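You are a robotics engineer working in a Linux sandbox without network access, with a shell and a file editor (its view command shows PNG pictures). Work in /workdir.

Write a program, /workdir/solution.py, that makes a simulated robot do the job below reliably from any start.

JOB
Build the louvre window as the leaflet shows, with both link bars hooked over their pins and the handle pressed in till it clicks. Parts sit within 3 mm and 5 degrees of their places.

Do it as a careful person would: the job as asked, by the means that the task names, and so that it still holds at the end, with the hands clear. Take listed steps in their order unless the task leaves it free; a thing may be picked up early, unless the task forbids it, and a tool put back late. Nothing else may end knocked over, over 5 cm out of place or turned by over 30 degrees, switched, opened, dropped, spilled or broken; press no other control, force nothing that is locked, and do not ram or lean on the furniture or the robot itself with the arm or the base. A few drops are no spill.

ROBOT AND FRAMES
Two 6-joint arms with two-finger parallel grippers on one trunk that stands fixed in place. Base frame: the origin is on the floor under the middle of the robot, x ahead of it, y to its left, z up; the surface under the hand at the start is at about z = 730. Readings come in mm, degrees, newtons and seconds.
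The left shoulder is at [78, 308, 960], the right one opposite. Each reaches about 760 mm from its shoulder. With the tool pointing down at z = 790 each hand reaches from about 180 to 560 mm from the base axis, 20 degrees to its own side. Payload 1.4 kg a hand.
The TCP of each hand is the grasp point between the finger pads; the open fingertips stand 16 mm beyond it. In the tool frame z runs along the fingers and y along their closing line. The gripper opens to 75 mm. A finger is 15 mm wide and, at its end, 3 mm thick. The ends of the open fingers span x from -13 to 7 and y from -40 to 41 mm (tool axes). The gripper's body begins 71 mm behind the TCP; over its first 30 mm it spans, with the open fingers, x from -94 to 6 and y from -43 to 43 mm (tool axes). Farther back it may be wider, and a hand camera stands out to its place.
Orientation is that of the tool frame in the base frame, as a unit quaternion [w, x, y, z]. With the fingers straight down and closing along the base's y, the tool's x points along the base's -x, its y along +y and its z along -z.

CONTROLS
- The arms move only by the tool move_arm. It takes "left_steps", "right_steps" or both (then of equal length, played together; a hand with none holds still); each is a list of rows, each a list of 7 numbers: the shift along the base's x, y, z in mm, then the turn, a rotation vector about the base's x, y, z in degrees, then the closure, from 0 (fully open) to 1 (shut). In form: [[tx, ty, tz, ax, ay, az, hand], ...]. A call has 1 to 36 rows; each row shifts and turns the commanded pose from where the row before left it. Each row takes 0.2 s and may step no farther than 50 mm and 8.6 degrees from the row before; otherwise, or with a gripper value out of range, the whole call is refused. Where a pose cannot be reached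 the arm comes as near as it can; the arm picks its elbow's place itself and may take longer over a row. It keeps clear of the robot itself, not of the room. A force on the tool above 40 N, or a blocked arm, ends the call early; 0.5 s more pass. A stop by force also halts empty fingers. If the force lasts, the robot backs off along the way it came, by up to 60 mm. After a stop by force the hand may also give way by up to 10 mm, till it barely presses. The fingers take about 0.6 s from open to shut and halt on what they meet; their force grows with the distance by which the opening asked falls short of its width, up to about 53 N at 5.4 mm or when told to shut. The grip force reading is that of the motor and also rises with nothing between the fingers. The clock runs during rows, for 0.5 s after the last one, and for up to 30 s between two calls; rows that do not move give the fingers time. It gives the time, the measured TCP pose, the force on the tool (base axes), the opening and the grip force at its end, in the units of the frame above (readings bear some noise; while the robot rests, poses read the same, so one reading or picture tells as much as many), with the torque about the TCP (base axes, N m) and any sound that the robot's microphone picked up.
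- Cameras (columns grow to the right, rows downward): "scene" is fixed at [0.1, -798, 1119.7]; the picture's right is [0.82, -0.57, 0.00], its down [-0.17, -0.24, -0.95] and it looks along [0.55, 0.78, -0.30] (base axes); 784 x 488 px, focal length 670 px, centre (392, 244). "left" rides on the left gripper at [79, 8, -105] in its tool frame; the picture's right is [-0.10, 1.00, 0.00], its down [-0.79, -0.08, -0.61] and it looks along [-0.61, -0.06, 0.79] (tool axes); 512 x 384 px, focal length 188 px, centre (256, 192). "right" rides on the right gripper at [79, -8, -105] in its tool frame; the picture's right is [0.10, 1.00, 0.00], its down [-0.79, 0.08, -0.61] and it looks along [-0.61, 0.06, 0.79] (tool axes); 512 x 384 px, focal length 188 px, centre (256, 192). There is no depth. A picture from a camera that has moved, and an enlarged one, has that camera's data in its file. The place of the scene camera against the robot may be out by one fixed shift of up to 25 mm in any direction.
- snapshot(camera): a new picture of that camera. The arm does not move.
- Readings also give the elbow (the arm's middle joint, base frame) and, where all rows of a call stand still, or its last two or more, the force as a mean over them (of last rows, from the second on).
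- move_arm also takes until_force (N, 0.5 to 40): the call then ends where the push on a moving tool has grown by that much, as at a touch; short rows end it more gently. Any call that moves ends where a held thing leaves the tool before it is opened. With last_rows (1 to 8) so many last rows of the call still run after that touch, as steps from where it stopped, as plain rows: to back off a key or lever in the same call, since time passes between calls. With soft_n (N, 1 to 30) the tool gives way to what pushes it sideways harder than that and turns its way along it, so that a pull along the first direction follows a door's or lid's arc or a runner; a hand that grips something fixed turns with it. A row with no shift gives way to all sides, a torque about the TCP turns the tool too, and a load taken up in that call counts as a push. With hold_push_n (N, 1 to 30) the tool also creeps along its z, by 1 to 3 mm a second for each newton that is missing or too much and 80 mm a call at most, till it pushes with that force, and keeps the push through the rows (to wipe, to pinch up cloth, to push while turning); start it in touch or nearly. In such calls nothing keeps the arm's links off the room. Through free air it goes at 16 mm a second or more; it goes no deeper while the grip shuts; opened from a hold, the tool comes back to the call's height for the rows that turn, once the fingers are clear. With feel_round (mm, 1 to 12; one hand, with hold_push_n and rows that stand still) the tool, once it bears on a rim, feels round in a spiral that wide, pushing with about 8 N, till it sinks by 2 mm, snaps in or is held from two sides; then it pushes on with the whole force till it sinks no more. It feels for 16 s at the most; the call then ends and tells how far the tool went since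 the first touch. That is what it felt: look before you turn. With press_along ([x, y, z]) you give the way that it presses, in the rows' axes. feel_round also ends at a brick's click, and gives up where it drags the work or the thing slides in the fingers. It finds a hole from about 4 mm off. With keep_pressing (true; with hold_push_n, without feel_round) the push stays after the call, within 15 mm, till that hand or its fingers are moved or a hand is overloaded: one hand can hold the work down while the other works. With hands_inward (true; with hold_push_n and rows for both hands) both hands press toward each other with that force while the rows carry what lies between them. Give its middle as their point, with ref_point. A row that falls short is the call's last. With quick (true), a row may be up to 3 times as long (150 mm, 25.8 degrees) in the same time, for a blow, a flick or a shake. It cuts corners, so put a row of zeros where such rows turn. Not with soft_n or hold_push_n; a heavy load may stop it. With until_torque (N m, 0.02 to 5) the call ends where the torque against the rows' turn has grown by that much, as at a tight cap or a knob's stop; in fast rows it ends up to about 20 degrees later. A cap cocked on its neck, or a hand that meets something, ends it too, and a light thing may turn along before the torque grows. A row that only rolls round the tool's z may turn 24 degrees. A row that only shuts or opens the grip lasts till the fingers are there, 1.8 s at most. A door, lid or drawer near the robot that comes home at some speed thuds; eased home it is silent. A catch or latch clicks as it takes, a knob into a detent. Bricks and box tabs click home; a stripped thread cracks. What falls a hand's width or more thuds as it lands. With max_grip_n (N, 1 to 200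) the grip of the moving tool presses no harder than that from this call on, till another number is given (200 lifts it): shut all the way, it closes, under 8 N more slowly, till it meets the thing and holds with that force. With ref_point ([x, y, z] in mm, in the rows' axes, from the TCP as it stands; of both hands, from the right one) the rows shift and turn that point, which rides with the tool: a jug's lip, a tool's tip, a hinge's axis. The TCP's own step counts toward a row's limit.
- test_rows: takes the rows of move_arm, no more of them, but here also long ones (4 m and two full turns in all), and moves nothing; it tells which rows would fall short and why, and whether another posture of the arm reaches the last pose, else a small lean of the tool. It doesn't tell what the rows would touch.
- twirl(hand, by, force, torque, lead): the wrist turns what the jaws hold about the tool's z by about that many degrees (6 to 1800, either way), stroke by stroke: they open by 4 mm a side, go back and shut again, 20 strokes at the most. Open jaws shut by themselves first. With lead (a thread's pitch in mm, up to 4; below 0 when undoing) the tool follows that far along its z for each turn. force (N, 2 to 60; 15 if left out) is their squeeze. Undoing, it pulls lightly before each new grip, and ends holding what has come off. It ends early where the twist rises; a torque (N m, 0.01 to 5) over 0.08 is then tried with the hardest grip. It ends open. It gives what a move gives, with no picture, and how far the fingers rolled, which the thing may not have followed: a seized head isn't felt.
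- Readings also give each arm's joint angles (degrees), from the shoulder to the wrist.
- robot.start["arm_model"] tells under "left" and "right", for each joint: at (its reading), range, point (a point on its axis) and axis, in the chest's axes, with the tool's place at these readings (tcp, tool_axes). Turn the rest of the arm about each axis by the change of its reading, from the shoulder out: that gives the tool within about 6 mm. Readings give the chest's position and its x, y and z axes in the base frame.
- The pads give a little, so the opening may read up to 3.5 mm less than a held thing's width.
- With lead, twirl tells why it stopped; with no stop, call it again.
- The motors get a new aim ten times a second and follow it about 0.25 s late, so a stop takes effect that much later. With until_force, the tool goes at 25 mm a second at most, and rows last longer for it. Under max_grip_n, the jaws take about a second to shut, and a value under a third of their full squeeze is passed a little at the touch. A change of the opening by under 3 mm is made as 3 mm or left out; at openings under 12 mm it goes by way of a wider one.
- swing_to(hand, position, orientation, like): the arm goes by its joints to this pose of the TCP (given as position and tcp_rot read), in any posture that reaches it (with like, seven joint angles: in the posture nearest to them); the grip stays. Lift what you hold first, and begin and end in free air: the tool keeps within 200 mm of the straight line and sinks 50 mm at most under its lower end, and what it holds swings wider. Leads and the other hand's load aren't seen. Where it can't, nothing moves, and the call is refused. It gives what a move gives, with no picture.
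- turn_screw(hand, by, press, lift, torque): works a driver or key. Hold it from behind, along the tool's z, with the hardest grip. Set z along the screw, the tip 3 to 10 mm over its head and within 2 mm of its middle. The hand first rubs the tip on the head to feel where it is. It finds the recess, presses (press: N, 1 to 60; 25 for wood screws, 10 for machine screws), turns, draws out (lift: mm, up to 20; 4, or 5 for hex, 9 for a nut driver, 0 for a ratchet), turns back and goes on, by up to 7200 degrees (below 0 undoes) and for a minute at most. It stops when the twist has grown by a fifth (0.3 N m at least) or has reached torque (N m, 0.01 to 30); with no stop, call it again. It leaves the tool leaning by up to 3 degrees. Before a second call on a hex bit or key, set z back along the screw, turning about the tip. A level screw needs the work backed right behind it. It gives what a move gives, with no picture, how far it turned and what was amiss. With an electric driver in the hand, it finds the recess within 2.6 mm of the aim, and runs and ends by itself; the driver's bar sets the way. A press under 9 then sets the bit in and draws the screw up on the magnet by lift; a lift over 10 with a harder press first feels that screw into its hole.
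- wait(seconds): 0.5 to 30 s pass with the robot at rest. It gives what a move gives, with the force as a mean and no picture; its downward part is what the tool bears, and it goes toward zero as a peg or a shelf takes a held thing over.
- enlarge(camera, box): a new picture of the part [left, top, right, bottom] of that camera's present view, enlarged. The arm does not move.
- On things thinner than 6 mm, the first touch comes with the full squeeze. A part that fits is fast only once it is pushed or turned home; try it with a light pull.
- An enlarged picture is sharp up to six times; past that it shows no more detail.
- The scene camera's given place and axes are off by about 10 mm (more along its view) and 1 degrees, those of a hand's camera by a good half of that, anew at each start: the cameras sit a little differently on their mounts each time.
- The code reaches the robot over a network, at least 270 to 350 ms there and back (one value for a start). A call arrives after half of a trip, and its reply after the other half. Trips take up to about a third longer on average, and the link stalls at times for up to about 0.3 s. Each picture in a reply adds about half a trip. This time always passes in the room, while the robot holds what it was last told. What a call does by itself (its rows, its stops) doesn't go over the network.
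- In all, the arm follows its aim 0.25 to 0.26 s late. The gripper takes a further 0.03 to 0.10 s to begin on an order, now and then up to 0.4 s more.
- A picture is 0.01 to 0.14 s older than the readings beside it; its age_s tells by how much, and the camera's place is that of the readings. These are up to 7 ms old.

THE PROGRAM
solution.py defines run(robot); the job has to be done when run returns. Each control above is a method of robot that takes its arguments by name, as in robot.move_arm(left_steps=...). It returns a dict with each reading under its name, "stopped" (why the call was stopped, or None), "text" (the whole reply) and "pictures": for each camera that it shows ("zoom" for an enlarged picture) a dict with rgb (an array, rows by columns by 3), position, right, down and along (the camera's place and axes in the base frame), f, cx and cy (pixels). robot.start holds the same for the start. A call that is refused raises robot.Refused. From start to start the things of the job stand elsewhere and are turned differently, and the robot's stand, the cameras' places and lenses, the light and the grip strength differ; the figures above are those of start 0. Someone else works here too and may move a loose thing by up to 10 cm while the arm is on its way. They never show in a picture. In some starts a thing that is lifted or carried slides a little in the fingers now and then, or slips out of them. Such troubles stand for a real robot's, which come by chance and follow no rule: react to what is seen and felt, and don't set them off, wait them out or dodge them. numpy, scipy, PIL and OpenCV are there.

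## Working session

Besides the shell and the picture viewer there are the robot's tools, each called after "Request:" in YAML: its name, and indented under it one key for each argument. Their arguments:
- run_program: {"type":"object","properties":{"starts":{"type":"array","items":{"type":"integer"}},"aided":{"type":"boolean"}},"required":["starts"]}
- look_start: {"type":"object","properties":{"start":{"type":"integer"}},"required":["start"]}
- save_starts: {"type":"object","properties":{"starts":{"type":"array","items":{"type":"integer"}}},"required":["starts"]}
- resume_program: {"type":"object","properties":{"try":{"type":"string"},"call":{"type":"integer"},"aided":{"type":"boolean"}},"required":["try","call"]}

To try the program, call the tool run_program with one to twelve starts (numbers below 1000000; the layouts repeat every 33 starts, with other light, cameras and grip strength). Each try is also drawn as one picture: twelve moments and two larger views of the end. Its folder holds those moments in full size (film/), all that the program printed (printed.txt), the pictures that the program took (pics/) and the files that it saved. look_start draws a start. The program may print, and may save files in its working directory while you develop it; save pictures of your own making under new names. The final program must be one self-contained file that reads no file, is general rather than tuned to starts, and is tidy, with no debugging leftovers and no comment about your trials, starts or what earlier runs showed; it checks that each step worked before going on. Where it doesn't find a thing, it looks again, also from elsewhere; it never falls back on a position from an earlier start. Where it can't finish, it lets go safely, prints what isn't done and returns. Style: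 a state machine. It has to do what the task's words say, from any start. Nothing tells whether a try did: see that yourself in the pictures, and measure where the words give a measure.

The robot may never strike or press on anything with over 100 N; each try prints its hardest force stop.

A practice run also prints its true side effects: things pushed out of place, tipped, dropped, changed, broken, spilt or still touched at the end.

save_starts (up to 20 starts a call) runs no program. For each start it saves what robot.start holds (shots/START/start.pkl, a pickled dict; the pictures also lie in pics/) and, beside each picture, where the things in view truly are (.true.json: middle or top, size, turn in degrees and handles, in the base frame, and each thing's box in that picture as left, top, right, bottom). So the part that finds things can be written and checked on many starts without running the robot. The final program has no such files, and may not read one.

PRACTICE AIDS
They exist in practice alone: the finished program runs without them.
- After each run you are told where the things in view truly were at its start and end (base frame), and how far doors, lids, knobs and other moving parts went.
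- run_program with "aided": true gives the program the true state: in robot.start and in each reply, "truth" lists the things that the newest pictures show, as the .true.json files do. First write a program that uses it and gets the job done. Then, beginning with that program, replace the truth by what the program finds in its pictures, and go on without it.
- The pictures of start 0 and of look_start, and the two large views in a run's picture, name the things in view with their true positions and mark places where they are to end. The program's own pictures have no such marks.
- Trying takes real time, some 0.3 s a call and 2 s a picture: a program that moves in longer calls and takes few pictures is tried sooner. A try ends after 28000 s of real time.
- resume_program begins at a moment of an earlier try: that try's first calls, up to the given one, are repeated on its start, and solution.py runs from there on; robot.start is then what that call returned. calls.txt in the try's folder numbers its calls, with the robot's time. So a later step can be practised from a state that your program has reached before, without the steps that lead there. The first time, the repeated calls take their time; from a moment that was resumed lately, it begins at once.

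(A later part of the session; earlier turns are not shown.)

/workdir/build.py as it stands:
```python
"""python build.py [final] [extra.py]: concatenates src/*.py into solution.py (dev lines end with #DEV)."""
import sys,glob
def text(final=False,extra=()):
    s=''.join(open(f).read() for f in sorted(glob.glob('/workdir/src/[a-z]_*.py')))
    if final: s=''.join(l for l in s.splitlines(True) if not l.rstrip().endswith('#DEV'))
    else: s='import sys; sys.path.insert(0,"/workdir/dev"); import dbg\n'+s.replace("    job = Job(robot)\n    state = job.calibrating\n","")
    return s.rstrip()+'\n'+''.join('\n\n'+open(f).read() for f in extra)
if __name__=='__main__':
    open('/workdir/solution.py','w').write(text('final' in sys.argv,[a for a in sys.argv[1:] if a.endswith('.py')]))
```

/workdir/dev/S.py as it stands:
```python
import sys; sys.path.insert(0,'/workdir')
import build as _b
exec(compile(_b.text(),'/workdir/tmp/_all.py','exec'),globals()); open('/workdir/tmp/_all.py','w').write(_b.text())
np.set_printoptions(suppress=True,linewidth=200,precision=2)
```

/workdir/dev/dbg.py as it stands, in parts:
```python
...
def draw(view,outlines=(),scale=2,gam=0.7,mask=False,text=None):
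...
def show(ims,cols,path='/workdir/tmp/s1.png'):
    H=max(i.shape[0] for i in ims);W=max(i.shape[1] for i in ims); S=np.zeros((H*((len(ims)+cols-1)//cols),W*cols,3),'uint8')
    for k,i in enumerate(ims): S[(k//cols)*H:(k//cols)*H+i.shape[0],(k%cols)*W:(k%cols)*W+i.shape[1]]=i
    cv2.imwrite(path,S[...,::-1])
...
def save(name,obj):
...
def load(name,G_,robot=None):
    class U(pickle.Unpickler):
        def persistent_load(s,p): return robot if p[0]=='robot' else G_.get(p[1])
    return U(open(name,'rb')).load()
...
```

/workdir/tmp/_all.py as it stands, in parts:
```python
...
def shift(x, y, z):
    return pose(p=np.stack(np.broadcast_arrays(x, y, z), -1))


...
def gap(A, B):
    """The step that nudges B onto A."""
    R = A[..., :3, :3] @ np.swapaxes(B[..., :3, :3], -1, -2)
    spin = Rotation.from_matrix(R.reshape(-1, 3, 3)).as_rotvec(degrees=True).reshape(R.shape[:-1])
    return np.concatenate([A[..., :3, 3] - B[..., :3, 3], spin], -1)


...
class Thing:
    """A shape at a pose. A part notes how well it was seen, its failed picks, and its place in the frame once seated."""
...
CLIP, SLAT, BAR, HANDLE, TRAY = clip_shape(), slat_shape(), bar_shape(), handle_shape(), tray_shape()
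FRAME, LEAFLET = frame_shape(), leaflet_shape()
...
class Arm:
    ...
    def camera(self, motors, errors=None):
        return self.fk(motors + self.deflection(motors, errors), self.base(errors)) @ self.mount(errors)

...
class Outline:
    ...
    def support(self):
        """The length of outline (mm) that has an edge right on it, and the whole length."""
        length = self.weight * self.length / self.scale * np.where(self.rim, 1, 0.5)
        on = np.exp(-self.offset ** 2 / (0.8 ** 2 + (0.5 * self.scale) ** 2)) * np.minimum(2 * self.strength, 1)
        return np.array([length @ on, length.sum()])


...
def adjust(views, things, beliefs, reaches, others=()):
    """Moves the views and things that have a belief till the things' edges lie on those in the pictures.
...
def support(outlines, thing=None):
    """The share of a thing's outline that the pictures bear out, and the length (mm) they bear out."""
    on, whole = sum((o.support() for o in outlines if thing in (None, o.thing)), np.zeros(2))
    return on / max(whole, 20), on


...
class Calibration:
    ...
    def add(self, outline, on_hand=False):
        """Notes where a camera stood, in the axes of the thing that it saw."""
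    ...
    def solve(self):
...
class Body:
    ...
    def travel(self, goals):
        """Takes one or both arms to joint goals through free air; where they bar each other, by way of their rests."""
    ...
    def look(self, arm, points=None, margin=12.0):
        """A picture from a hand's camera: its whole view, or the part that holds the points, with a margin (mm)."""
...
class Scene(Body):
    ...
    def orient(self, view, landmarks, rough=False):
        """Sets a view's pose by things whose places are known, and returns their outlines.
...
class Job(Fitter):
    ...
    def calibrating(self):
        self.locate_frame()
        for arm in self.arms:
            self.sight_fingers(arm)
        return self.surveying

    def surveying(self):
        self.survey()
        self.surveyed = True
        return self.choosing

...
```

View /workdir/tmp/s1.png

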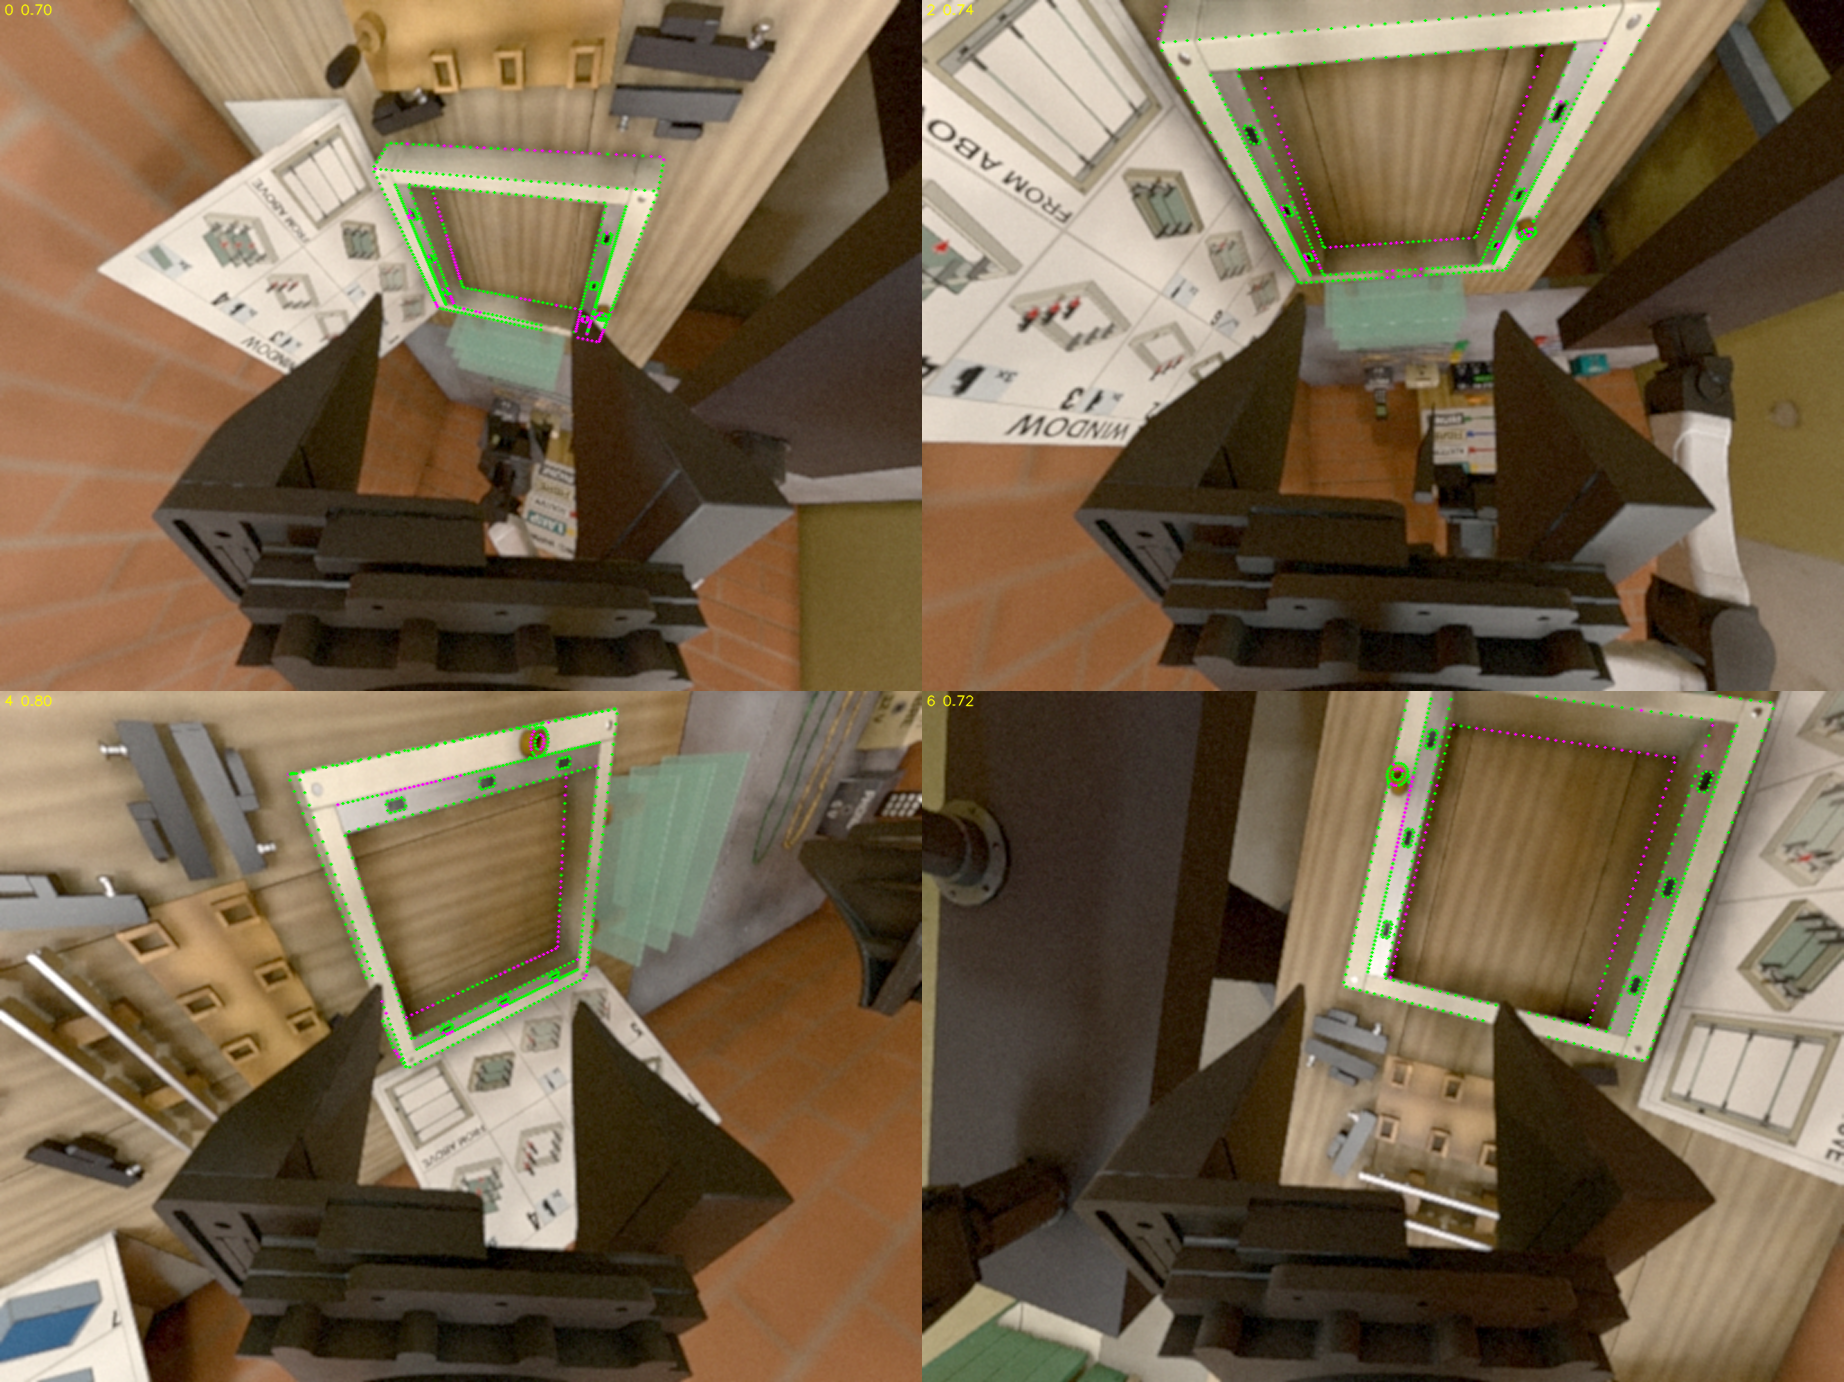

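```bash
cd /workdir; cat > tmp/rp2.py <<'E'
import sys; sys.path.insert(0,'dev')
from S import *
import S as SS, replay, json, glob
run=sys.argv[1]; lay=int(run.split('start')[1])%33
J=replay.job(SS,run)
J.calibrating(); J.surveying()
V=dbg.VIEWS
for v in V: v.masks={}
dbg.save('tmp/sv_%s.pkl'%run,(J.things,J.frame,J.tray,J.arms,V,J.calibration))
E
cat tmp/chk.py | head -30; python tmp/rp2.py 027_start82 | tail -26 | cut -c1-200
```

```text
import sys; sys.path.insert(0,'dev')
from S import *; import S as SS
for f in sys.argv[1:]:
    S,views,truth=dbg.load(f+'/data.pkl',vars(SS))
    print('==',f)
    T={}
    for t in truth: T.setdefault(t['name'],[]).append(t)
    names={id(v):k for k,v in vars(SS).items() if isinstance(v,Shape)}
    key={'CLIP':'clip','SLAT':'slat','BAR':'bar','HANDLE':'handle','TRAY':'tray','FRAME':'frame','LEAFLET':'leaflet'}
    if not hasattr(S,'first'): continue
    for sh,Tm,m in S.first:
        n=names[id(sh)]
        if n not in key: continue
        th=Thing(sh,Tm); c=(th.corners.min(0)+th.corners.max(0))/2 if n!='CLIP' else th.centre
        cand=[t for t in truth if key[n] in t['name']]
        if not cand: print(n,c,'no truth'); continue
        t=min(cand,key=lambda t:norm(np.array(t['centre'])-c))
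        print('%-7s'%n,c.round(0),'err',(c-t['centre']).round(1),'yaw %.0f'%gap(Tm,np.eye(4))[5],t.get('yaw'),'%.2f'%m, Tm[2,:3].round(2) if n=='CLIP' else '')
    print('truth clips',len({tuple(np.round(t['centre'],-1)) for t in truth if 'clip' in t['name']}))
[  15] fingers right (np.float64(0.9102827659891878), np.float64(76.71228888171113)) [-0.01  1.95  0.08  0.08 -0.37  0.39]
[  15] sight right 10 0.63 1308 [ 1.52  0.69 -1.53  0.26 -0.08 -0.26]
[  16] sight left 12 0.85 2641 [ 0.24 -0.4   1.53 -0.06  0.14 -0.01]
[  16] sight right 15 0.56 1637 [ 1.86 -2.98  3.55  0.85 -0.67 -0.  ]
[  17] sight left 17 0.79 2556 [ 0.45 -0.61  0.8  -0.02 -0.36  0.05]
[  17] sight right 20 0.81 841 [ 2.87  1.23  9.47  0.23 -0.86 -0.22]
[  17] sight left 22 0.81 1081 [ 0.59  4.12  1.58 -0.75  0.13 -0.15]
[  22] standing pale [(array([ 656.91, -630.46,  729.99,    0.  ,   -0.01,   -0.02]), 0.8), (array([634.19, 115.62, 730.01,  -0.  ,   0.  ,   0.09]), 0.65)]
[  25] standing green [(array([460.5 , 347.33, 735.55,   0.12,   0.81,   0.53]), 0.82), (array([461.34, 414.43, 734.84,   6.72,  -0.14,   0.05]), 0.64), (array([460.58, 292.71, 734.64,   0.32,   0.38,
[  29] standing orange [(array([ 458.92, -161.91,  729.99,    0.01,    0.01, -177.27]), 0.33)]
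[  29] sight right 11 0.50 668 [-1.38 -7.92 -2.75 -0.65  0.01  1.66]
[  30] sight right 14 0.57 654 [-1.94 -9.5  -3.3  -0.46 -0.08  1.75]
[  30] sight right 16 0.44 511 [ 3.79 -2.63  2.42  0.17 -1.04  0.57]
[  31] sight right 19 0.44 510 [ 4.18 -9.87 -3.32  0.17 -1.67  1.52]
[  31] sight right 21 0.54 822 [ 4.08 -5.74  1.49  0.17 -1.81  1.94]
[  32] sight right 24 0.54 785 [ 4.16 -6.75  1.68  0.24 -1.81  1.98]
[  32] sight right 25 0.60 637 [ 2.08 -6.32 -0.23  0.06 -1.15  1.75]
[  32] sight right 26 0.56 612 [ -1.77 -10.12  -2.86  -0.18  -0.09   2.26]
[  39] standing gleaming []
[  55] stray [556.5  -87.42 735.17] 0.69 0.48 1092 [ 0.24  0.97 -0.  ]
[  55] stray [195.41 -85.74 763.91] 0.66 0.29 322 [-0.95 -0.12 -0.29]
[  55] stray [ 323.03 -224.19  736.08] 0.69 0.59 1364 [0.01 1.   0.05]
[  55] stray [ 293.42 -134.5   752.1 ] 0.56 0.30 466 [0.24 0.88 0.42]
[  55] stray [ 533.12 -361.95  737.81] 0.76 0.53 1358 [-0.03  0.99 -0.14]
[  55] stray [ 536.59 -155.41  809.08] 0.64 0.31 484 [ 0.7   0.03 -0.72]
[  55] stray [ 432.53 -404.19  743.72] 0.55 0.28 735 [0.89 0.46 0.01]
```

```bash
cd /workdir; cat > tmp/truth.py <<'E'
import json,glob,numpy as np
def truth(lay):
    T={}
    for f in glob.glob(f'/workdir/shots/{lay}/pics/*.true.json'):
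        d=json.load(open(f)); d=d if isinstance(d,list) else d.get('things',d)
        for t in d: T[(t['name'],tuple(np.round(t.get('centre',t.get('top',(0,0,0))))))]=t
    return list(T.values())
if __name__=='__main__':
    import sys
    for t in sorted(truth(int(sys.argv[1])),key=lambda t:t['name']): print(t['name'],t.get('centre'),t.get('size'),t.get('yaw'),t.get('tilt'))
E
python tmp/truth.py 16; cat > tmp/v1.py <<'E'
import sys; sys.path.insert(0,'dev')
from S import *
import S as SS
dbg.G=vars(SS)
things,frame,tray,arms,V,cal=dbg.load('tmp/sv_%s.pkl'%sys.argv[1],vars(SS))
ims=[]
for k in map(int,sys.argv[2:]):
    v=V[k]; v.T=v.arm.camera(v.motors)
    ths=[t for t in things if t.shape in (FRAME,TRAY,CLIP,BAR,HANDLE,SLAT)]
    ims.append(dbg.draw(v,adjust([v],ths,[],(2,)),1.25,text=str(k)))
dbg.show(ims,3)
E
python tmp/v1.py 027_start82 11 14 16 19 21 24 25 26 20
```

```text
blue mailer left front ear [274.0, -513.0, 731.0] None None None
blue mailer left inner wall [357.0, -445.0, 731.0] None None None
blue mailer left wall top [357.0, -476.0, 731.0] None None None
glass slat [462.0, 400.0, 786.0] [211.0, 5.0, 100.0] 0.0 0
glass slat [462.0, 345.0, 786.0] [211.0, 5.0, 100.0] 0.0 0
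glass slat [462.0, 290.0, 786.0] [211.0, 5.0, 100.0] 0.0 0
link bar [462.0, -247.0, 748.0] [4.0, 216.0, 24.0] -90.0 0
link bar [462.0, -287.0, 748.0] [4.0, 216.0, 24.0] -90.0 0
louvre frame [447.0, 109.0, 761.0] [300.0, 306.0, 62.0] 179.0 0
louvre handle [554.0, -157.0, 776.0] [18.0, 18.0, 79.0] 90.0 0
slat clip [297.0, -133.0, 738.0] [33.0, 16.0, 90.0] -99.0 90
slat clip [445.0, -401.0, 738.0] [33.0, 16.0, 90.0] -2.0 90
slat clip [331.0, -219.0, 740.0] [33.0, 16.0, 90.0] 165.0 85
slat clip [551.0, -90.0, 740.0] [33.0, 16.0, 90.0] -74.0 90
slat clip [544.0, -358.0, 738.0] [33.0, 16.0, 90.0] 102.0 90
slat clip [304.0, -86.0, 738.0] [33.0, 16.0, 90.0] 86.0 90
```

View /workdir/tmp/s1.png

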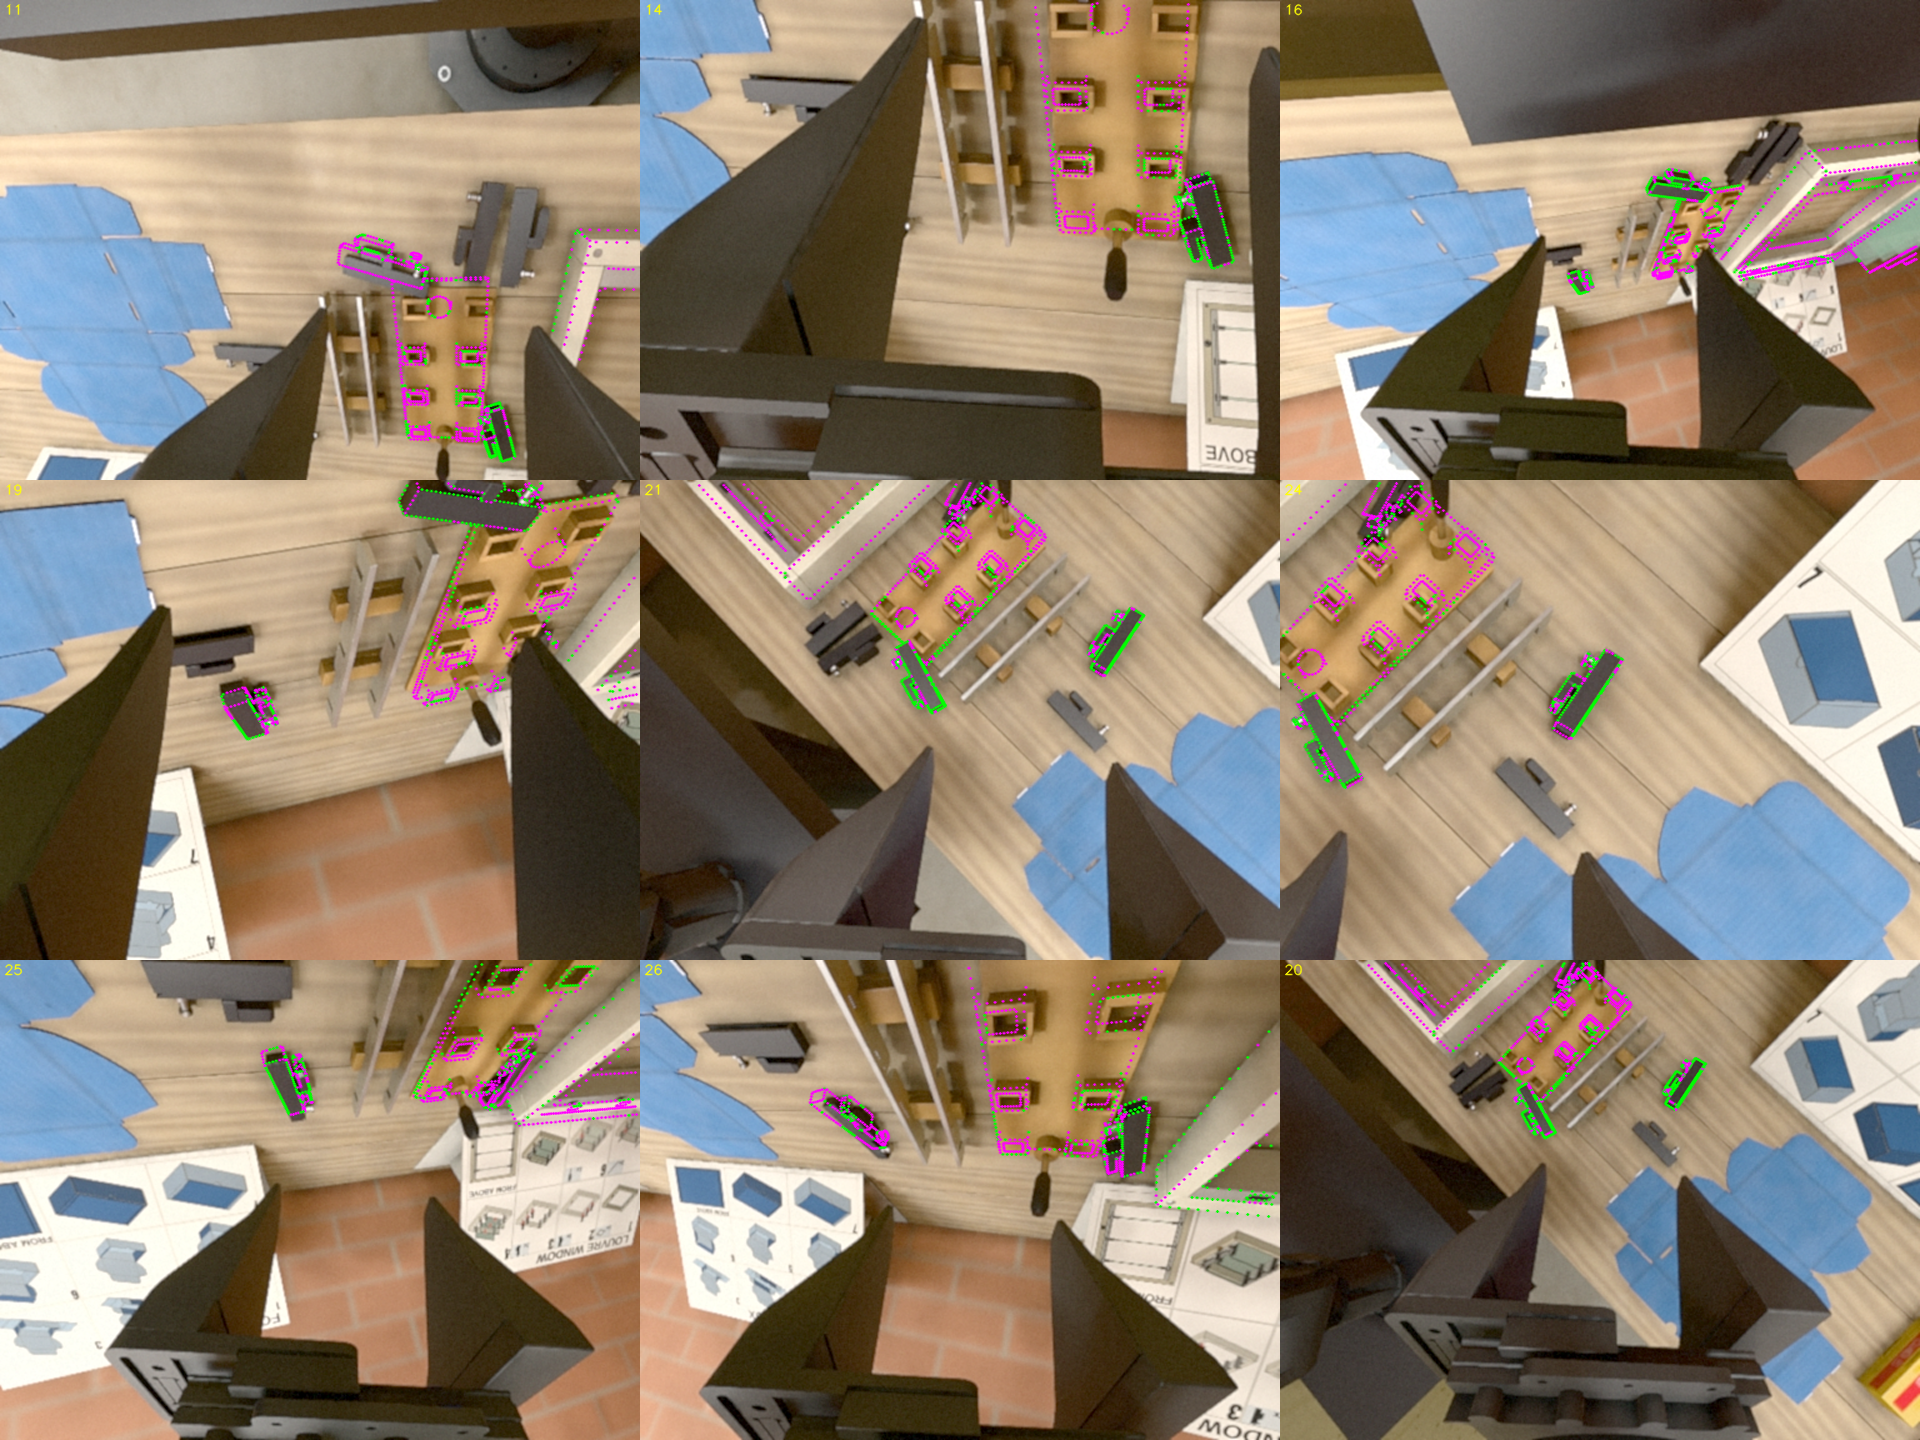

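```bash
cd /workdir; cat > tmp/v2.py <<'E'
import sys; sys.path.insert(0,'dev')
from S import *
import S as SS, replay
J=replay.job(SS,sys.argv[1]); J.calibrating()
R=J.right; print(R.errors, J.frame.T[:3,3])
views=[]
while len(dbg.VIEWS)<27:
    J.travel(); b=J.robot.B[J.robot.k]; n=len(dbg.VIEWS)
    J.look(J.left if n in (12,13,17,18,22,23) else R)
V=dbg.VIEWS
for k in (0,2,4,6,10,15,20,25,26): print(k,V[k].motors)
for k in (10,15,20):
    o=J.orient(V[k],[J.frame]); print(k,support(o),gap(V[k].T,R.camera(V[k].motors))); J.calibration.add(o[0]); J.calibration.solve(); print(R.errors,J.calibration.chi)
tray=Thing(TRAY,shift(462,-157,730)); J.things.append(tray)
for it in range(1):
  for k in (11,14,16,19,21,24,25,26):
    o=J.orient(V[k],[tray]); print(k,support(o),gap(V[k].T,R.camera(V[k].motors))); J.calibration.add(o[0]); J.calibration.solve()
print(R.errors,J.calibration.chi,tray.T[:3,3],J.frame.T[:3,3])
ims=[]
for k in (11,15,16,19,20,21,24,25,26):
    v=V[k]; v.T=v.arm.camera(v.motors)
    ims.append(dbg.draw(v,adjust([v],[J.frame,tray],[],(2,)),1.25,text=str(k)))
dbg.show(ims,3)
E
python tmp/v2.py 027_start82 | grep -v "^\[ *[0-9]*\] " | cut -c1-220
```

```text
[ 0.08  0.18 -0.11  1.09  0.28 -4.01  0.35 -0.07  3.77  2.42  1.11  0.04  0.21 -6.26  4.02  9.83  0.83 -0.65 -0.14] [446.88 110.29 730.  ]
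0 [ 20.12 -12.88 113.79  45.37  73.29 -49.  ]
2 [ 23.25  34.4   61.78  67.48  57.07 -49.19]
4 [24.98 14.93 88.7  55.69 65.33 48.91]
6 [ 20.39  24.89  80.09  76.9   58.2  108.5 ]
10 [29.31  9.73 92.63 83.07 93.23 40.67]
15 [-55.61 -24.27 136.37  66.87  61.4  -47.79]
20 [-56.24   4.01 110.74  75.4   52.15  84.3 ]
25 [-19.45   1.59 122.97  20.58  64.36  -6.2 ]
26 [ 27.78  10.62 117.18  24.76 120.02  37.33]
10 (np.float64(0.6337290421324723), np.float64(1308.9866771550633)) [ 1.52  0.69 -1.53  0.26 -0.08 -0.26]
[ 0.07  0.15 -0.09  0.85  0.02 -3.8   0.54 -0.3   3.33  1.9   1.09 -0.17  0.18 -6.16  4.23  9.77  0.86 -0.68 -0.16] [ 0.06  3.59 10.    2.47  1.57  0.85  0.15  1.05  2.57  1.74 11.52  1.89  4.24]
15 (np.float64(0.5569828609416), np.float64(1634.7507598640489)) [ 0.57 -1.95  3.36  1.08 -0.43  0.1 ]
[ 0.02  0.88 -0.12  0.99 -0.14 -3.8   0.44 -0.2   3.72  1.87  1.29 -0.06 -0.54 -6.3   4.13  9.83  0.81 -0.6  -0.15] [ 0.07  3.57 10.02  2.46  1.57  0.85  0.17  1.31  3.07  2.38 15.72  1.45  5.16 19.04]
20 (np.float64(0.8205104624608268), np.float64(852.8457309939998)) [ 1.7   2.88  9.93 -0.47 -0.35 -0.03]
[-0.    0.75  0.03  1.05 -0.25 -3.8   0.36 -0.03  4.45  1.95  1.12 -0.19 -0.64 -6.35  3.99  9.69  0.83 -0.6  -0.1 ] [ 0.07  3.55 10.03  2.47  1.56  0.85  0.24  1.78  4.31  2.71 18.27  2.57  6.83 15.05 29.25]
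11 (np.float64(0.6496874745149612), np.float64(896.2996313885764)) [-0.98  0.79 -3.57  0.19 -0.41 -0.29]
14 (np.float64(0.7783327407052691), np.float64(929.3805658755734)) [-1.37 -1.56 -4.42  0.22 -0.44  0.1 ]
16 (np.float64(0.560372390372613), np.float64(702.9906911389593)) [ 1.27 -1.93  1.97  0.29 -0.1   0.38]
19 (np.float64(0.6576604232963229), np.float64(819.3063477190065)) [ 0.58  4.13 -3.22 -0.07 -0.37 -0.11]
21 (np.float64(0.7345819671000872), np.float64(1160.7840514885472)) [-4.18  3.78 -0.97 -0.39 -0.7  -0.16]
24 (np.float64(0.7343443814876418), np.float64(1086.3723051219279)) [-2.87  2.46  0.05 -0.36 -0.5  -0.04]
25 (np.float64(0.7446238119126116), np.float64(723.2002861047879)) [-1.73  1.15 -0.23 -0.42 -0.32 -0.59]
26 (np.float64(0.7255738242046433), np.float64(703.9663940991733)) [-0.15 -0.2  -2.36  0.33 -0.16 -0.03]
[-0.11  0.4   0.34  1.1  -0.43 -3.91  0.46  0.02  5.52  2.35 -0.76 -0.31 -0.82 -6.43  3.9  10.04  0.81 -0.6  -0.1 ] [ 0.08  3.63  9.96  2.48  1.58  0.85  0.31  8.84  3.7   2.68 18.23  2.41  6.89 40.44 26.67  5.37 11.31  
```

View /workdir/tmp/s1.png

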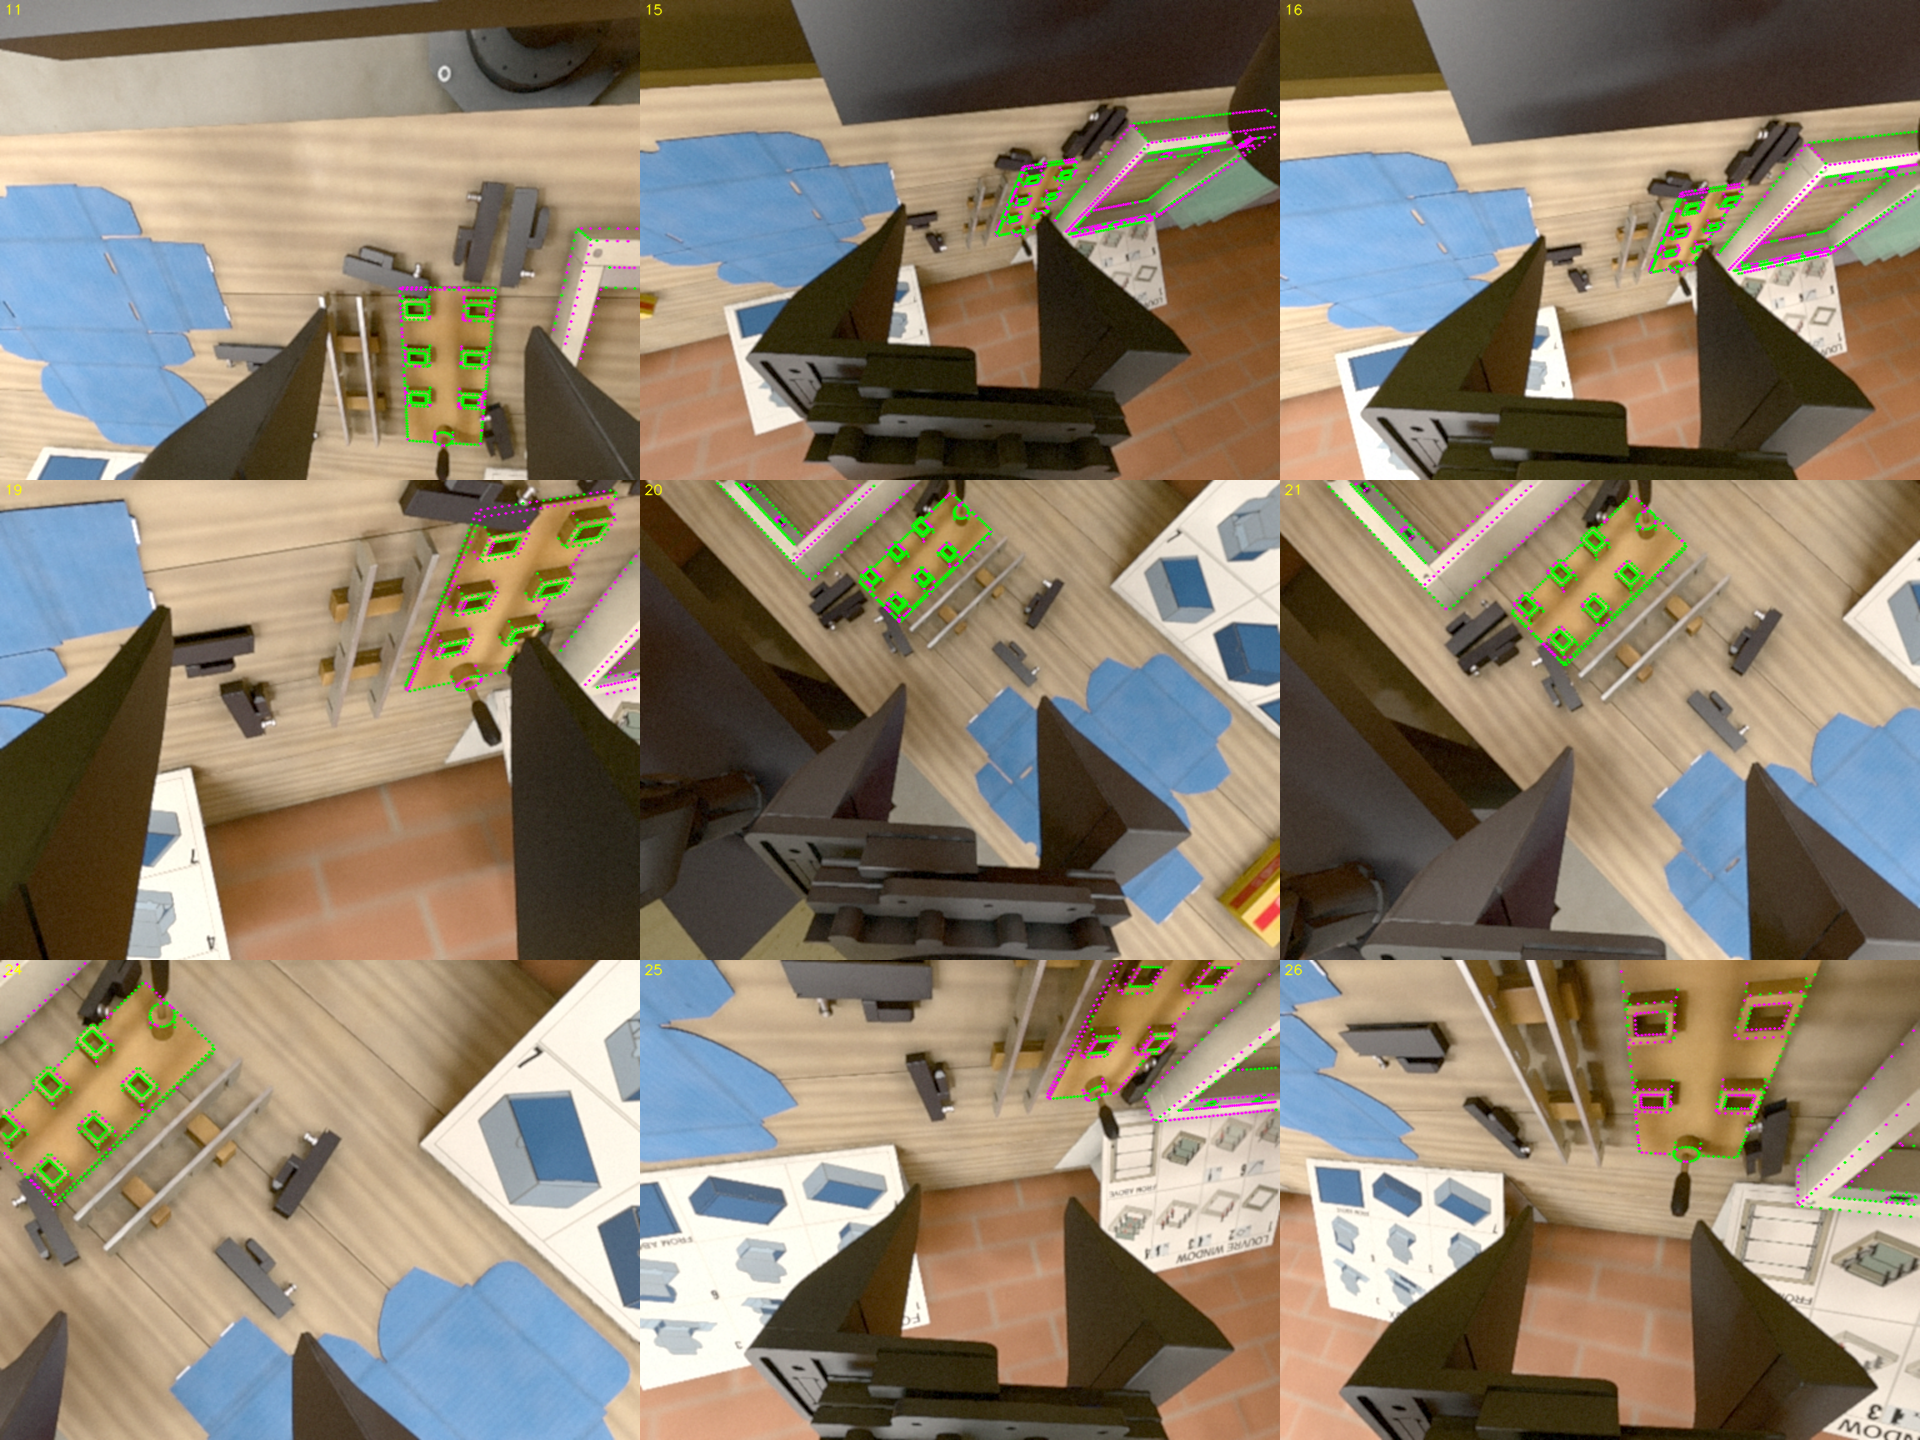

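```bash
cd /workdir; cat > tmp/col.py <<'E'
import sys; sys.path.insert(0,'dev'); sys.path.insert(0,'tmp')
from S import *
import S as SS, replay, pickle
from truth import truth
dbg.log=lambda *a:None
FRAME.weight[FRAME.points[:,2]<1]*=0.4
for run in sys.argv[1:]:
    J=replay.job(SS,run); J.calibrating(); R=J.right; lay=int(run.split('start')[1])%33
    n0=len(dbg.VIEWS)
    while len(dbg.VIEWS)<n0+17:
        J.travel(); n=len(dbg.VIEWS)-n0+10
        J.look(J.left if n in (12,13,17,18,22,23) else R)
    V=dbg.VIEWS[n0-10:]
    h=[t for t in truth(lay) if 'handle' in t['name']][0]['centre']
    tray=Thing(TRAY,shift(h[0]-92,h[1],730)); J.things.append(tray); out=[]
    for k in (10,12,15,17,20,22):
        o=J.orient(V[k],[J.frame]); s=support(o); out.append((k,'%.2f'%s[0]))
        if s[0]>.55 and s[1]>700: J.calibration.add(o[0]); J.calibration.solve()
    for k in (11,21,14,24,16,19,25,26):
        o=J.orient(V[k],[tray]); s=support(o); out.append((k,'%.2f'%s[0]))
        if s[0]>.55 and s[1]>500: J.calibration.add(o[0]); J.calibration.solve()
    print(run,out,J.calibration.chi.round(0),tray.T[:2,3]-[h[0]-92,h[1]],flush=True)
    dbg.save('tmp/cal_%s.pkl'%run,J.calibration)
E
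(python tmp/col.py 026_start48 026_start49 026_start53 026_start56 > tmp/c1.txt 2>&1 &  python tmp/col.py 027_start82 027_start86 027_start59 027_start100 > tmp/c2.txt 2>&1; wait); cat tmp/c1.txt tmp/c2.txt | sed 's/  */ /g; s/\. / /g' | tr -d "'"
```

```text
026_start48 [(10, 0.82), (12, 0.90), (15, 0.70), (17, 0.82), (20, 0.65), (22, 0.86), (11, 0.69), (21, 0.61), (14, 0.65), (24, 0.64), (16, 0.62), (19, 0.70), (25, 0.68), (26, 0.00)] [ 0 8 6 0 2 1 4 1 5 0 1 3 6 2 1 18 7 21 16 11 5 1 3 2.] [-1.59 -2.14]
026_start49 [(10, 0.93), (12, 0.85), (15, 0.75), (17, 0.85), (20, 0.76), (22, 0.79), (11, 0.76), (21, 0.69), (14, 0.75), (24, 0.68), (16, 0.64), (19, 0.79), (25, 0.80), (26, 0.80)] [ 0 5 3 1 5 2 5 2 4 0 4 7 2 2 1 10 7 3 5 4 8 6 5 4 8.] [-0.5 -1.13]
026_start53 [(10, 0.90), (12, 0.82), (15, 0.73), (17, 0.79), (20, 0.63), (22, 0.84), (11, 0.76), (21, 0.63), (14, 0.75), (24, 0.64), (16, 0.78), (19, 0.78), (25, 0.86), (26, 0.00)] [ 0 4 10 9 4 1 3 0 7 0 1 5 1 8 0 6 7 11 2 1 1 1 8 4 3.] [-1.68 -1.82]
026_start56 [(10, 0.82), (12, 0.82), (15, 0.72), (17, 0.74), (20, 0.76), (22, 0.63), (11, 0.78), (21, 0.71), (14, 0.73), (24, 0.75), (16, 0.76), (19, 0.79), (25, 0.82), (26, 0.76)] [0 4 1 1 9 4 4 4 4 2 4 6 3 3 1 5 6 5 7 6 7 9 6 1 4 5.] [-2.83 -0.26]
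027_start82 [(10, 0.73), (12, 0.90), (15, 0.56), (17, 0.82), (20, 0.83), (22, 0.85), (11, 0.65), (21, 0.73), (14, 0.78), (24, 0.74), (16, 0.56), (19, 0.65), (25, 0.74), (26, 0.73)] [ 0 5 13 2 2 1 2 1 1 0 9 6 3 14 2 7 33 4 4 10 9 8 4 5 11 4.] [-0.53 -1.14]
027_start86 [(10, 0.76), (12, 0.83), (15, 0.74), (17, 0.71), (20, 0.41), (22, 0.71), (11, 0.79), (21, 0.75), (14, 0.74), (24, 0.78), (16, 0.77), (19, 0.82), (25, 0.83), (26, 0.86)] [ 1 10 4 2 7 2 3 2 7 0 7 4 2 7 2 6 3 13 2 13 3 4 2 4.] [-2.56 -3.2 ]
027_start59 [(10, 0.80), (12, 0.84), (15, 0.80), (17, 0.72), (20, 0.81), (22, 0.86), (11, 0.74), (21, 0.69), (14, 0.74), (24, 0.69), (16, 0.64), (19, 0.60), (25, 0.79), (26, 0.72)] [ 0 2 9 1 2 3 4 2 8 0 3 5 3 6 2 5 2 3 10 3 21 1 1 2 6 6.] [-1.05 -1.78]
Traceback (most recent call last):
 File "/workdir/tmp/col.py", line 8, in <module>
 J=replay.job(SS,run); J.calibrating(); R=J.right; lay=int(run.split(start)[1])%33
 ~~~~~~~~~~~~~^^
 File "/workdir/tmp/_all.py", line 2258, in calibrating
 self.sight_fingers(arm)
 ~~~~~~~~~~~~~~~~~~^^^^^
 File "/workdir/tmp/_all.py", line 1499, in sight_fingers
 view = self.look(arm, put(arm.tool, np.vstack(tips.shape.solids)))
 File "/workdir/dev/replay.py", line 31, in look
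 r=J.call(snapshot); v=SS.View(list(r[pictures].values())[0],arm,np.vstack([J.balls(e,load=False) for e in J.arms])); SS.dbg.seen(v); return v
 ~^^^^^^^^^^^^
KeyError: pictures
```

```bash
cd /workdir; grep -c slipped runs/02[4-7]*/out.txt; grep -h "HEARD" runs/02[67]*/out.txt | sed 's/.*HEARD [0-9]* //' | cut -c1-70 | sort | uniq -c | sort -rn | head; for r in 82 59 100; do echo == $r; grep -n SETBACK runs/027_start$r/out.txt | cut -c1-110; done
```

```text
runs/024_start36/out.txt:0
runs/025_start36/out.txt:0
runs/026_start48/out.txt:0
runs/026_start49/out.txt:0
runs/026_start53/out.txt:0
runs/026_start56/out.txt:1
runs/027_start100/out.txt:0
runs/027_start59/out.txt:0
runs/027_start82/out.txt:0
runs/027_start86/out.txt:0
     11 stopped in row 10 (left hand): the arm was blocked; the commanded pose
      3 stopped in row 4 (right hand): the force on the tool passed its limit 
      3 heard: snap
      1 stopped in row 6 (left hand): the held thing left the tool; the comman
      1 stopped in row 1 (right hand): the force on the tool passed its limit 
== 82
150:[ 530] SETBACK the clip does not sit in its place
291:[ 896] SETBACK EXCEPTION Traceback (most recent call last):
322:[ 928] SETBACK the fingers did not close on the part as they should
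397:[1131] SETBACK EXCEPTION Traceback (most recent call last):
724:[1977] SETBACK EXCEPTION Traceback (most recent call last):
788:[2134] SETBACK the fingers did not close on the part as they should
823:[2237] SETBACK the fingers did not close on the part as they should
== 59
255:[ 838] SETBACK the frame is not where it was
468:[1455] SETBACK the clip does not go in
529:[1652] SETBACK the part is caught
553:[1704] SETBACK something is in the left hand's way
561:[1718] SETBACK the slat is not where it was
588:[1821] SETBACK the part is caught
609:[1909] SETBACK the part is caught
626:[1955] SETBACK the part is caught
656:[2070] SETBACK the part is caught
668:[2105] SETBACK the slat is not where it was
== 100
354:[1083] SETBACK something is in the left hand's way
```

```bash
cd /workdir; s(){ sed -n "$2p" runs/$1/out.txt | sed 's/\[ */[/g; s/  */ /g; s/array(//g' | cut -c1-${W:-165}; }; s 027_start82 128,156; echo ----; s 027_start59 243,262
```

```text
[480] move left 6 to [541.3 17.3 839.2] err [0.1 0.4 10. ] dq [-0. -0.9 -0.5 1.1 0.1 0. ] F [1.1 -2. 7.4] w 11.3 
[480] peck 0 0 [0.9 0.4 24.1] [1.1 -2. 7.4]
[483] move left 3 to [540.6 17.2 859.2] err [0. 0.8 0.5] dq [-0.1 0. -0.3 0.4 -0.1 -0.4] F [-1. -0.2 0. ] w 11.3 
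[487] move left 6 to [539.7 18.7 856.2] err [0.1 -0.7 -0.8] dq [-0. 0.2 -0.1 -0. -0.3 -0.4] F [-1.5 0.3 -0.1] w 11.3 
[491] move left 6 to [539.7 18.7 856.2] err [0.4 -1.1 1.5] dq [0. 0.1 -0.5 0.4 -0.1 0.2] F [-3.1 2.2 0. ] w 11.3 
[495] move left 6 to [539.7 18.7 856.2] err [0.4 -0.4 -0.3] dq [0. 0. 0.1 -0.2 0.1 0. ] F [-3.8 3.1 0.1] w 11.3 
[500] move left 6 to [541.3 18.8 839.2] err [-0.3 1.1 0.4] dq [-0. -0.3 0.4 -0.2 0.2 -0. ] F [0.1 -0.4 0.4] w 11.3 
[500] peck 0 1.5 [-0.1 2.9 14.5] [0.1 -0.4 0.4]
[504] move left 3 to [541.9 17.3 825.2] err [-0.8 1.9 -0.9] dq [-0.1 -0.2 0.5 -0.2 0.1 -0.3] F [-3.2 3.7 0.6] w 11.3 
[508] move left 5 to [509.5 32.7 783.1] err [30. -14.3 39.1] dq [0. -2.5 -2. -3.8 1.6 -0.2] F [0.8 0.3 6.9] w 11.3 
[510] pressed 7 0 [-1.1 1.8 -1.2] [-2.7 2.2 -0.6]
[513] move left 3 to [521.1 18. 853.3] err [0.9 0. 4. ] dq [-0.1 -0.5 0.2 -0.2 -0.1 -0.4] F [6.6 -3.9 -0.2] w 21.4 
[513] STATE checking call 82 step 0
[515] FIT 17 frame left 0.64 902 [1.5 4.1 -0.6 -0.3 0.5 -0.3] 
[516] match [520, 476]
[517] FIT 18 frame left 0.71 956 [2.1 -7.1 -17.9 0.9 -3.3 1.5] 
[524] FIT 19 frame right 0.67 929 [2. -10. 2.2 0.1 -1.9 0.8] 
[525] match [264, 289, 224]
[525] FIT 20 frame right 0.69 961 [-3.7 -11.4 5. -0.2 -2.6 0.6] 
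[529] FIT 21 part [66.] 0.66 549 [-2.9 -0.7 3.5 0.3 -1.2 -0.5] | in frame [-104. 88.7 53.6] true [-106.6 88.2 50. ] tilt 0 yaw -180.0
[530] FIT 22 gauge 0.70 614 [-2.3 -0.2 3. 0.2 -1. 0. ] | in frame [-104.6 88.2 53.1] true [-106.6 88.2 50. ] tilt 0 yaw -180.0
[530] seated a clip in the jamb without the bush 0.70 [-2.2 -0.2 3.1]
[530] SETBACK the clip does not sit in its place
[530] STATE recovering call 86 step 0
[533] move left 2 to [522. 18.1 867.3] err [0.7 0.2 1. ] dq [-0. 0.2 -0.7 0.6 0.2 0.2] F [-0.2 0.1 -0.3] w 21.4 
[533] STATE choosing call 87 step 0
[535] picks [('left', [549., 18., 788.]), 68, 0), ('right', [549., 18., 788.]), 79, 0)]
[535] STATE picking call 87 step 0
[538] move left 2 to [510.3 19.2 864.8] err [1.2 -1.2 1.2] dq [0. 0.1 -0.3 -0.1 0. -0.1] F [3.9 -2.3 0.1] w 36.3 
----
[810] FIT 50 frame right 0.69 2533 [3.3 -0.1 0.8 0.1 -0.1 0.5] 
[810] match [831]
[811] FIT 51 frame right 0.69 2527 [3.5 -0.1 0.8 0.1 -0.1 0.5] 
[817] FIT 52 part [74.] 0.74 564 [-0. -0.4 0.1 -0.2 -0.4 2.7] | in frame [101.5 87. 103.2] true [101. 87.6 103. ] tilt 1 yaw 3.0
[818] FIT 53 gauge 0.79 612 [0.1 -1. -0.1 -0.1 -0.6 3.1] | in frame [102.1 87.2 103. ] true [101. 87.6 103. ] tilt 1 yaw 3.0
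[823] move left 6 to [556.1 -68.7 850.2] err [0.4 -1.6 1.4] dq [0.1 0.2 -0.6 0.2 0.2 -0.2] F [-1.4 2.8 0.6] w 30.3 
[827] move left 6 to [556.1 -68.7 850.2] err [-1. 0.3 -3.5] dq [0.1 0.2 0.3 -0.2 0. 0. ] F [-3.9 4.3 -0.5] w 30.3 
[830] move left 6 to [556.1 -68.7 850.2] err [0.9 -0. -0.3] dq [-0. 0.5 -0.9 0.5 0.1 -0.1] F [-4.1 4.1 0. ] w 30.3 
[833] move left 6 to [556.1 -68.7 850.2] err [-0.4 0.2 0.4] dq [0. -0.1 0.2 0. 0.1 0.2] F [0.7 -0.4 0.4] w 30.3 
[836] FIT 54 frame left 0.49 490 [3.2 1.7 2. -0.1 0.8 0.3] 
[837] match [299, 244, 325]
[838] FIT 55 frame left 0.21 420 [-32.5 56.1 -8. -4. 6.9 4.2] 
[838] SETBACK the frame is not where it was
[838] STATE recovering call 162 step 3
[844] move left 4 to [555.7 -68.5 880.7] err [0.8 0.1 4.4] dq [-0.1 -0.6 0.3 -0.3 -0. -0.1] F [3.8 -2.8 -0.7] w 30.3 
[844] STATE relocating call 163 step 3
[853] move right 20 to [285.8 -385.1 943.3] err [1.1 0.6 1.1] dq [0.5 0. -0.3 0.1 0.4 -0. ] F [0.8 0.3 -1.3] w 56.6 
[853] move left 11 to [230.7 -16.5 963.4] err [-0.7 2. 2.5] dq [0.1 -0.4 0.1 0.4 0.1 -0.2] F [0.5 -2.9 1.5] w 30.3 
[856] match [576, 611, 461]
[856] STATE routing call 165 step 3
```

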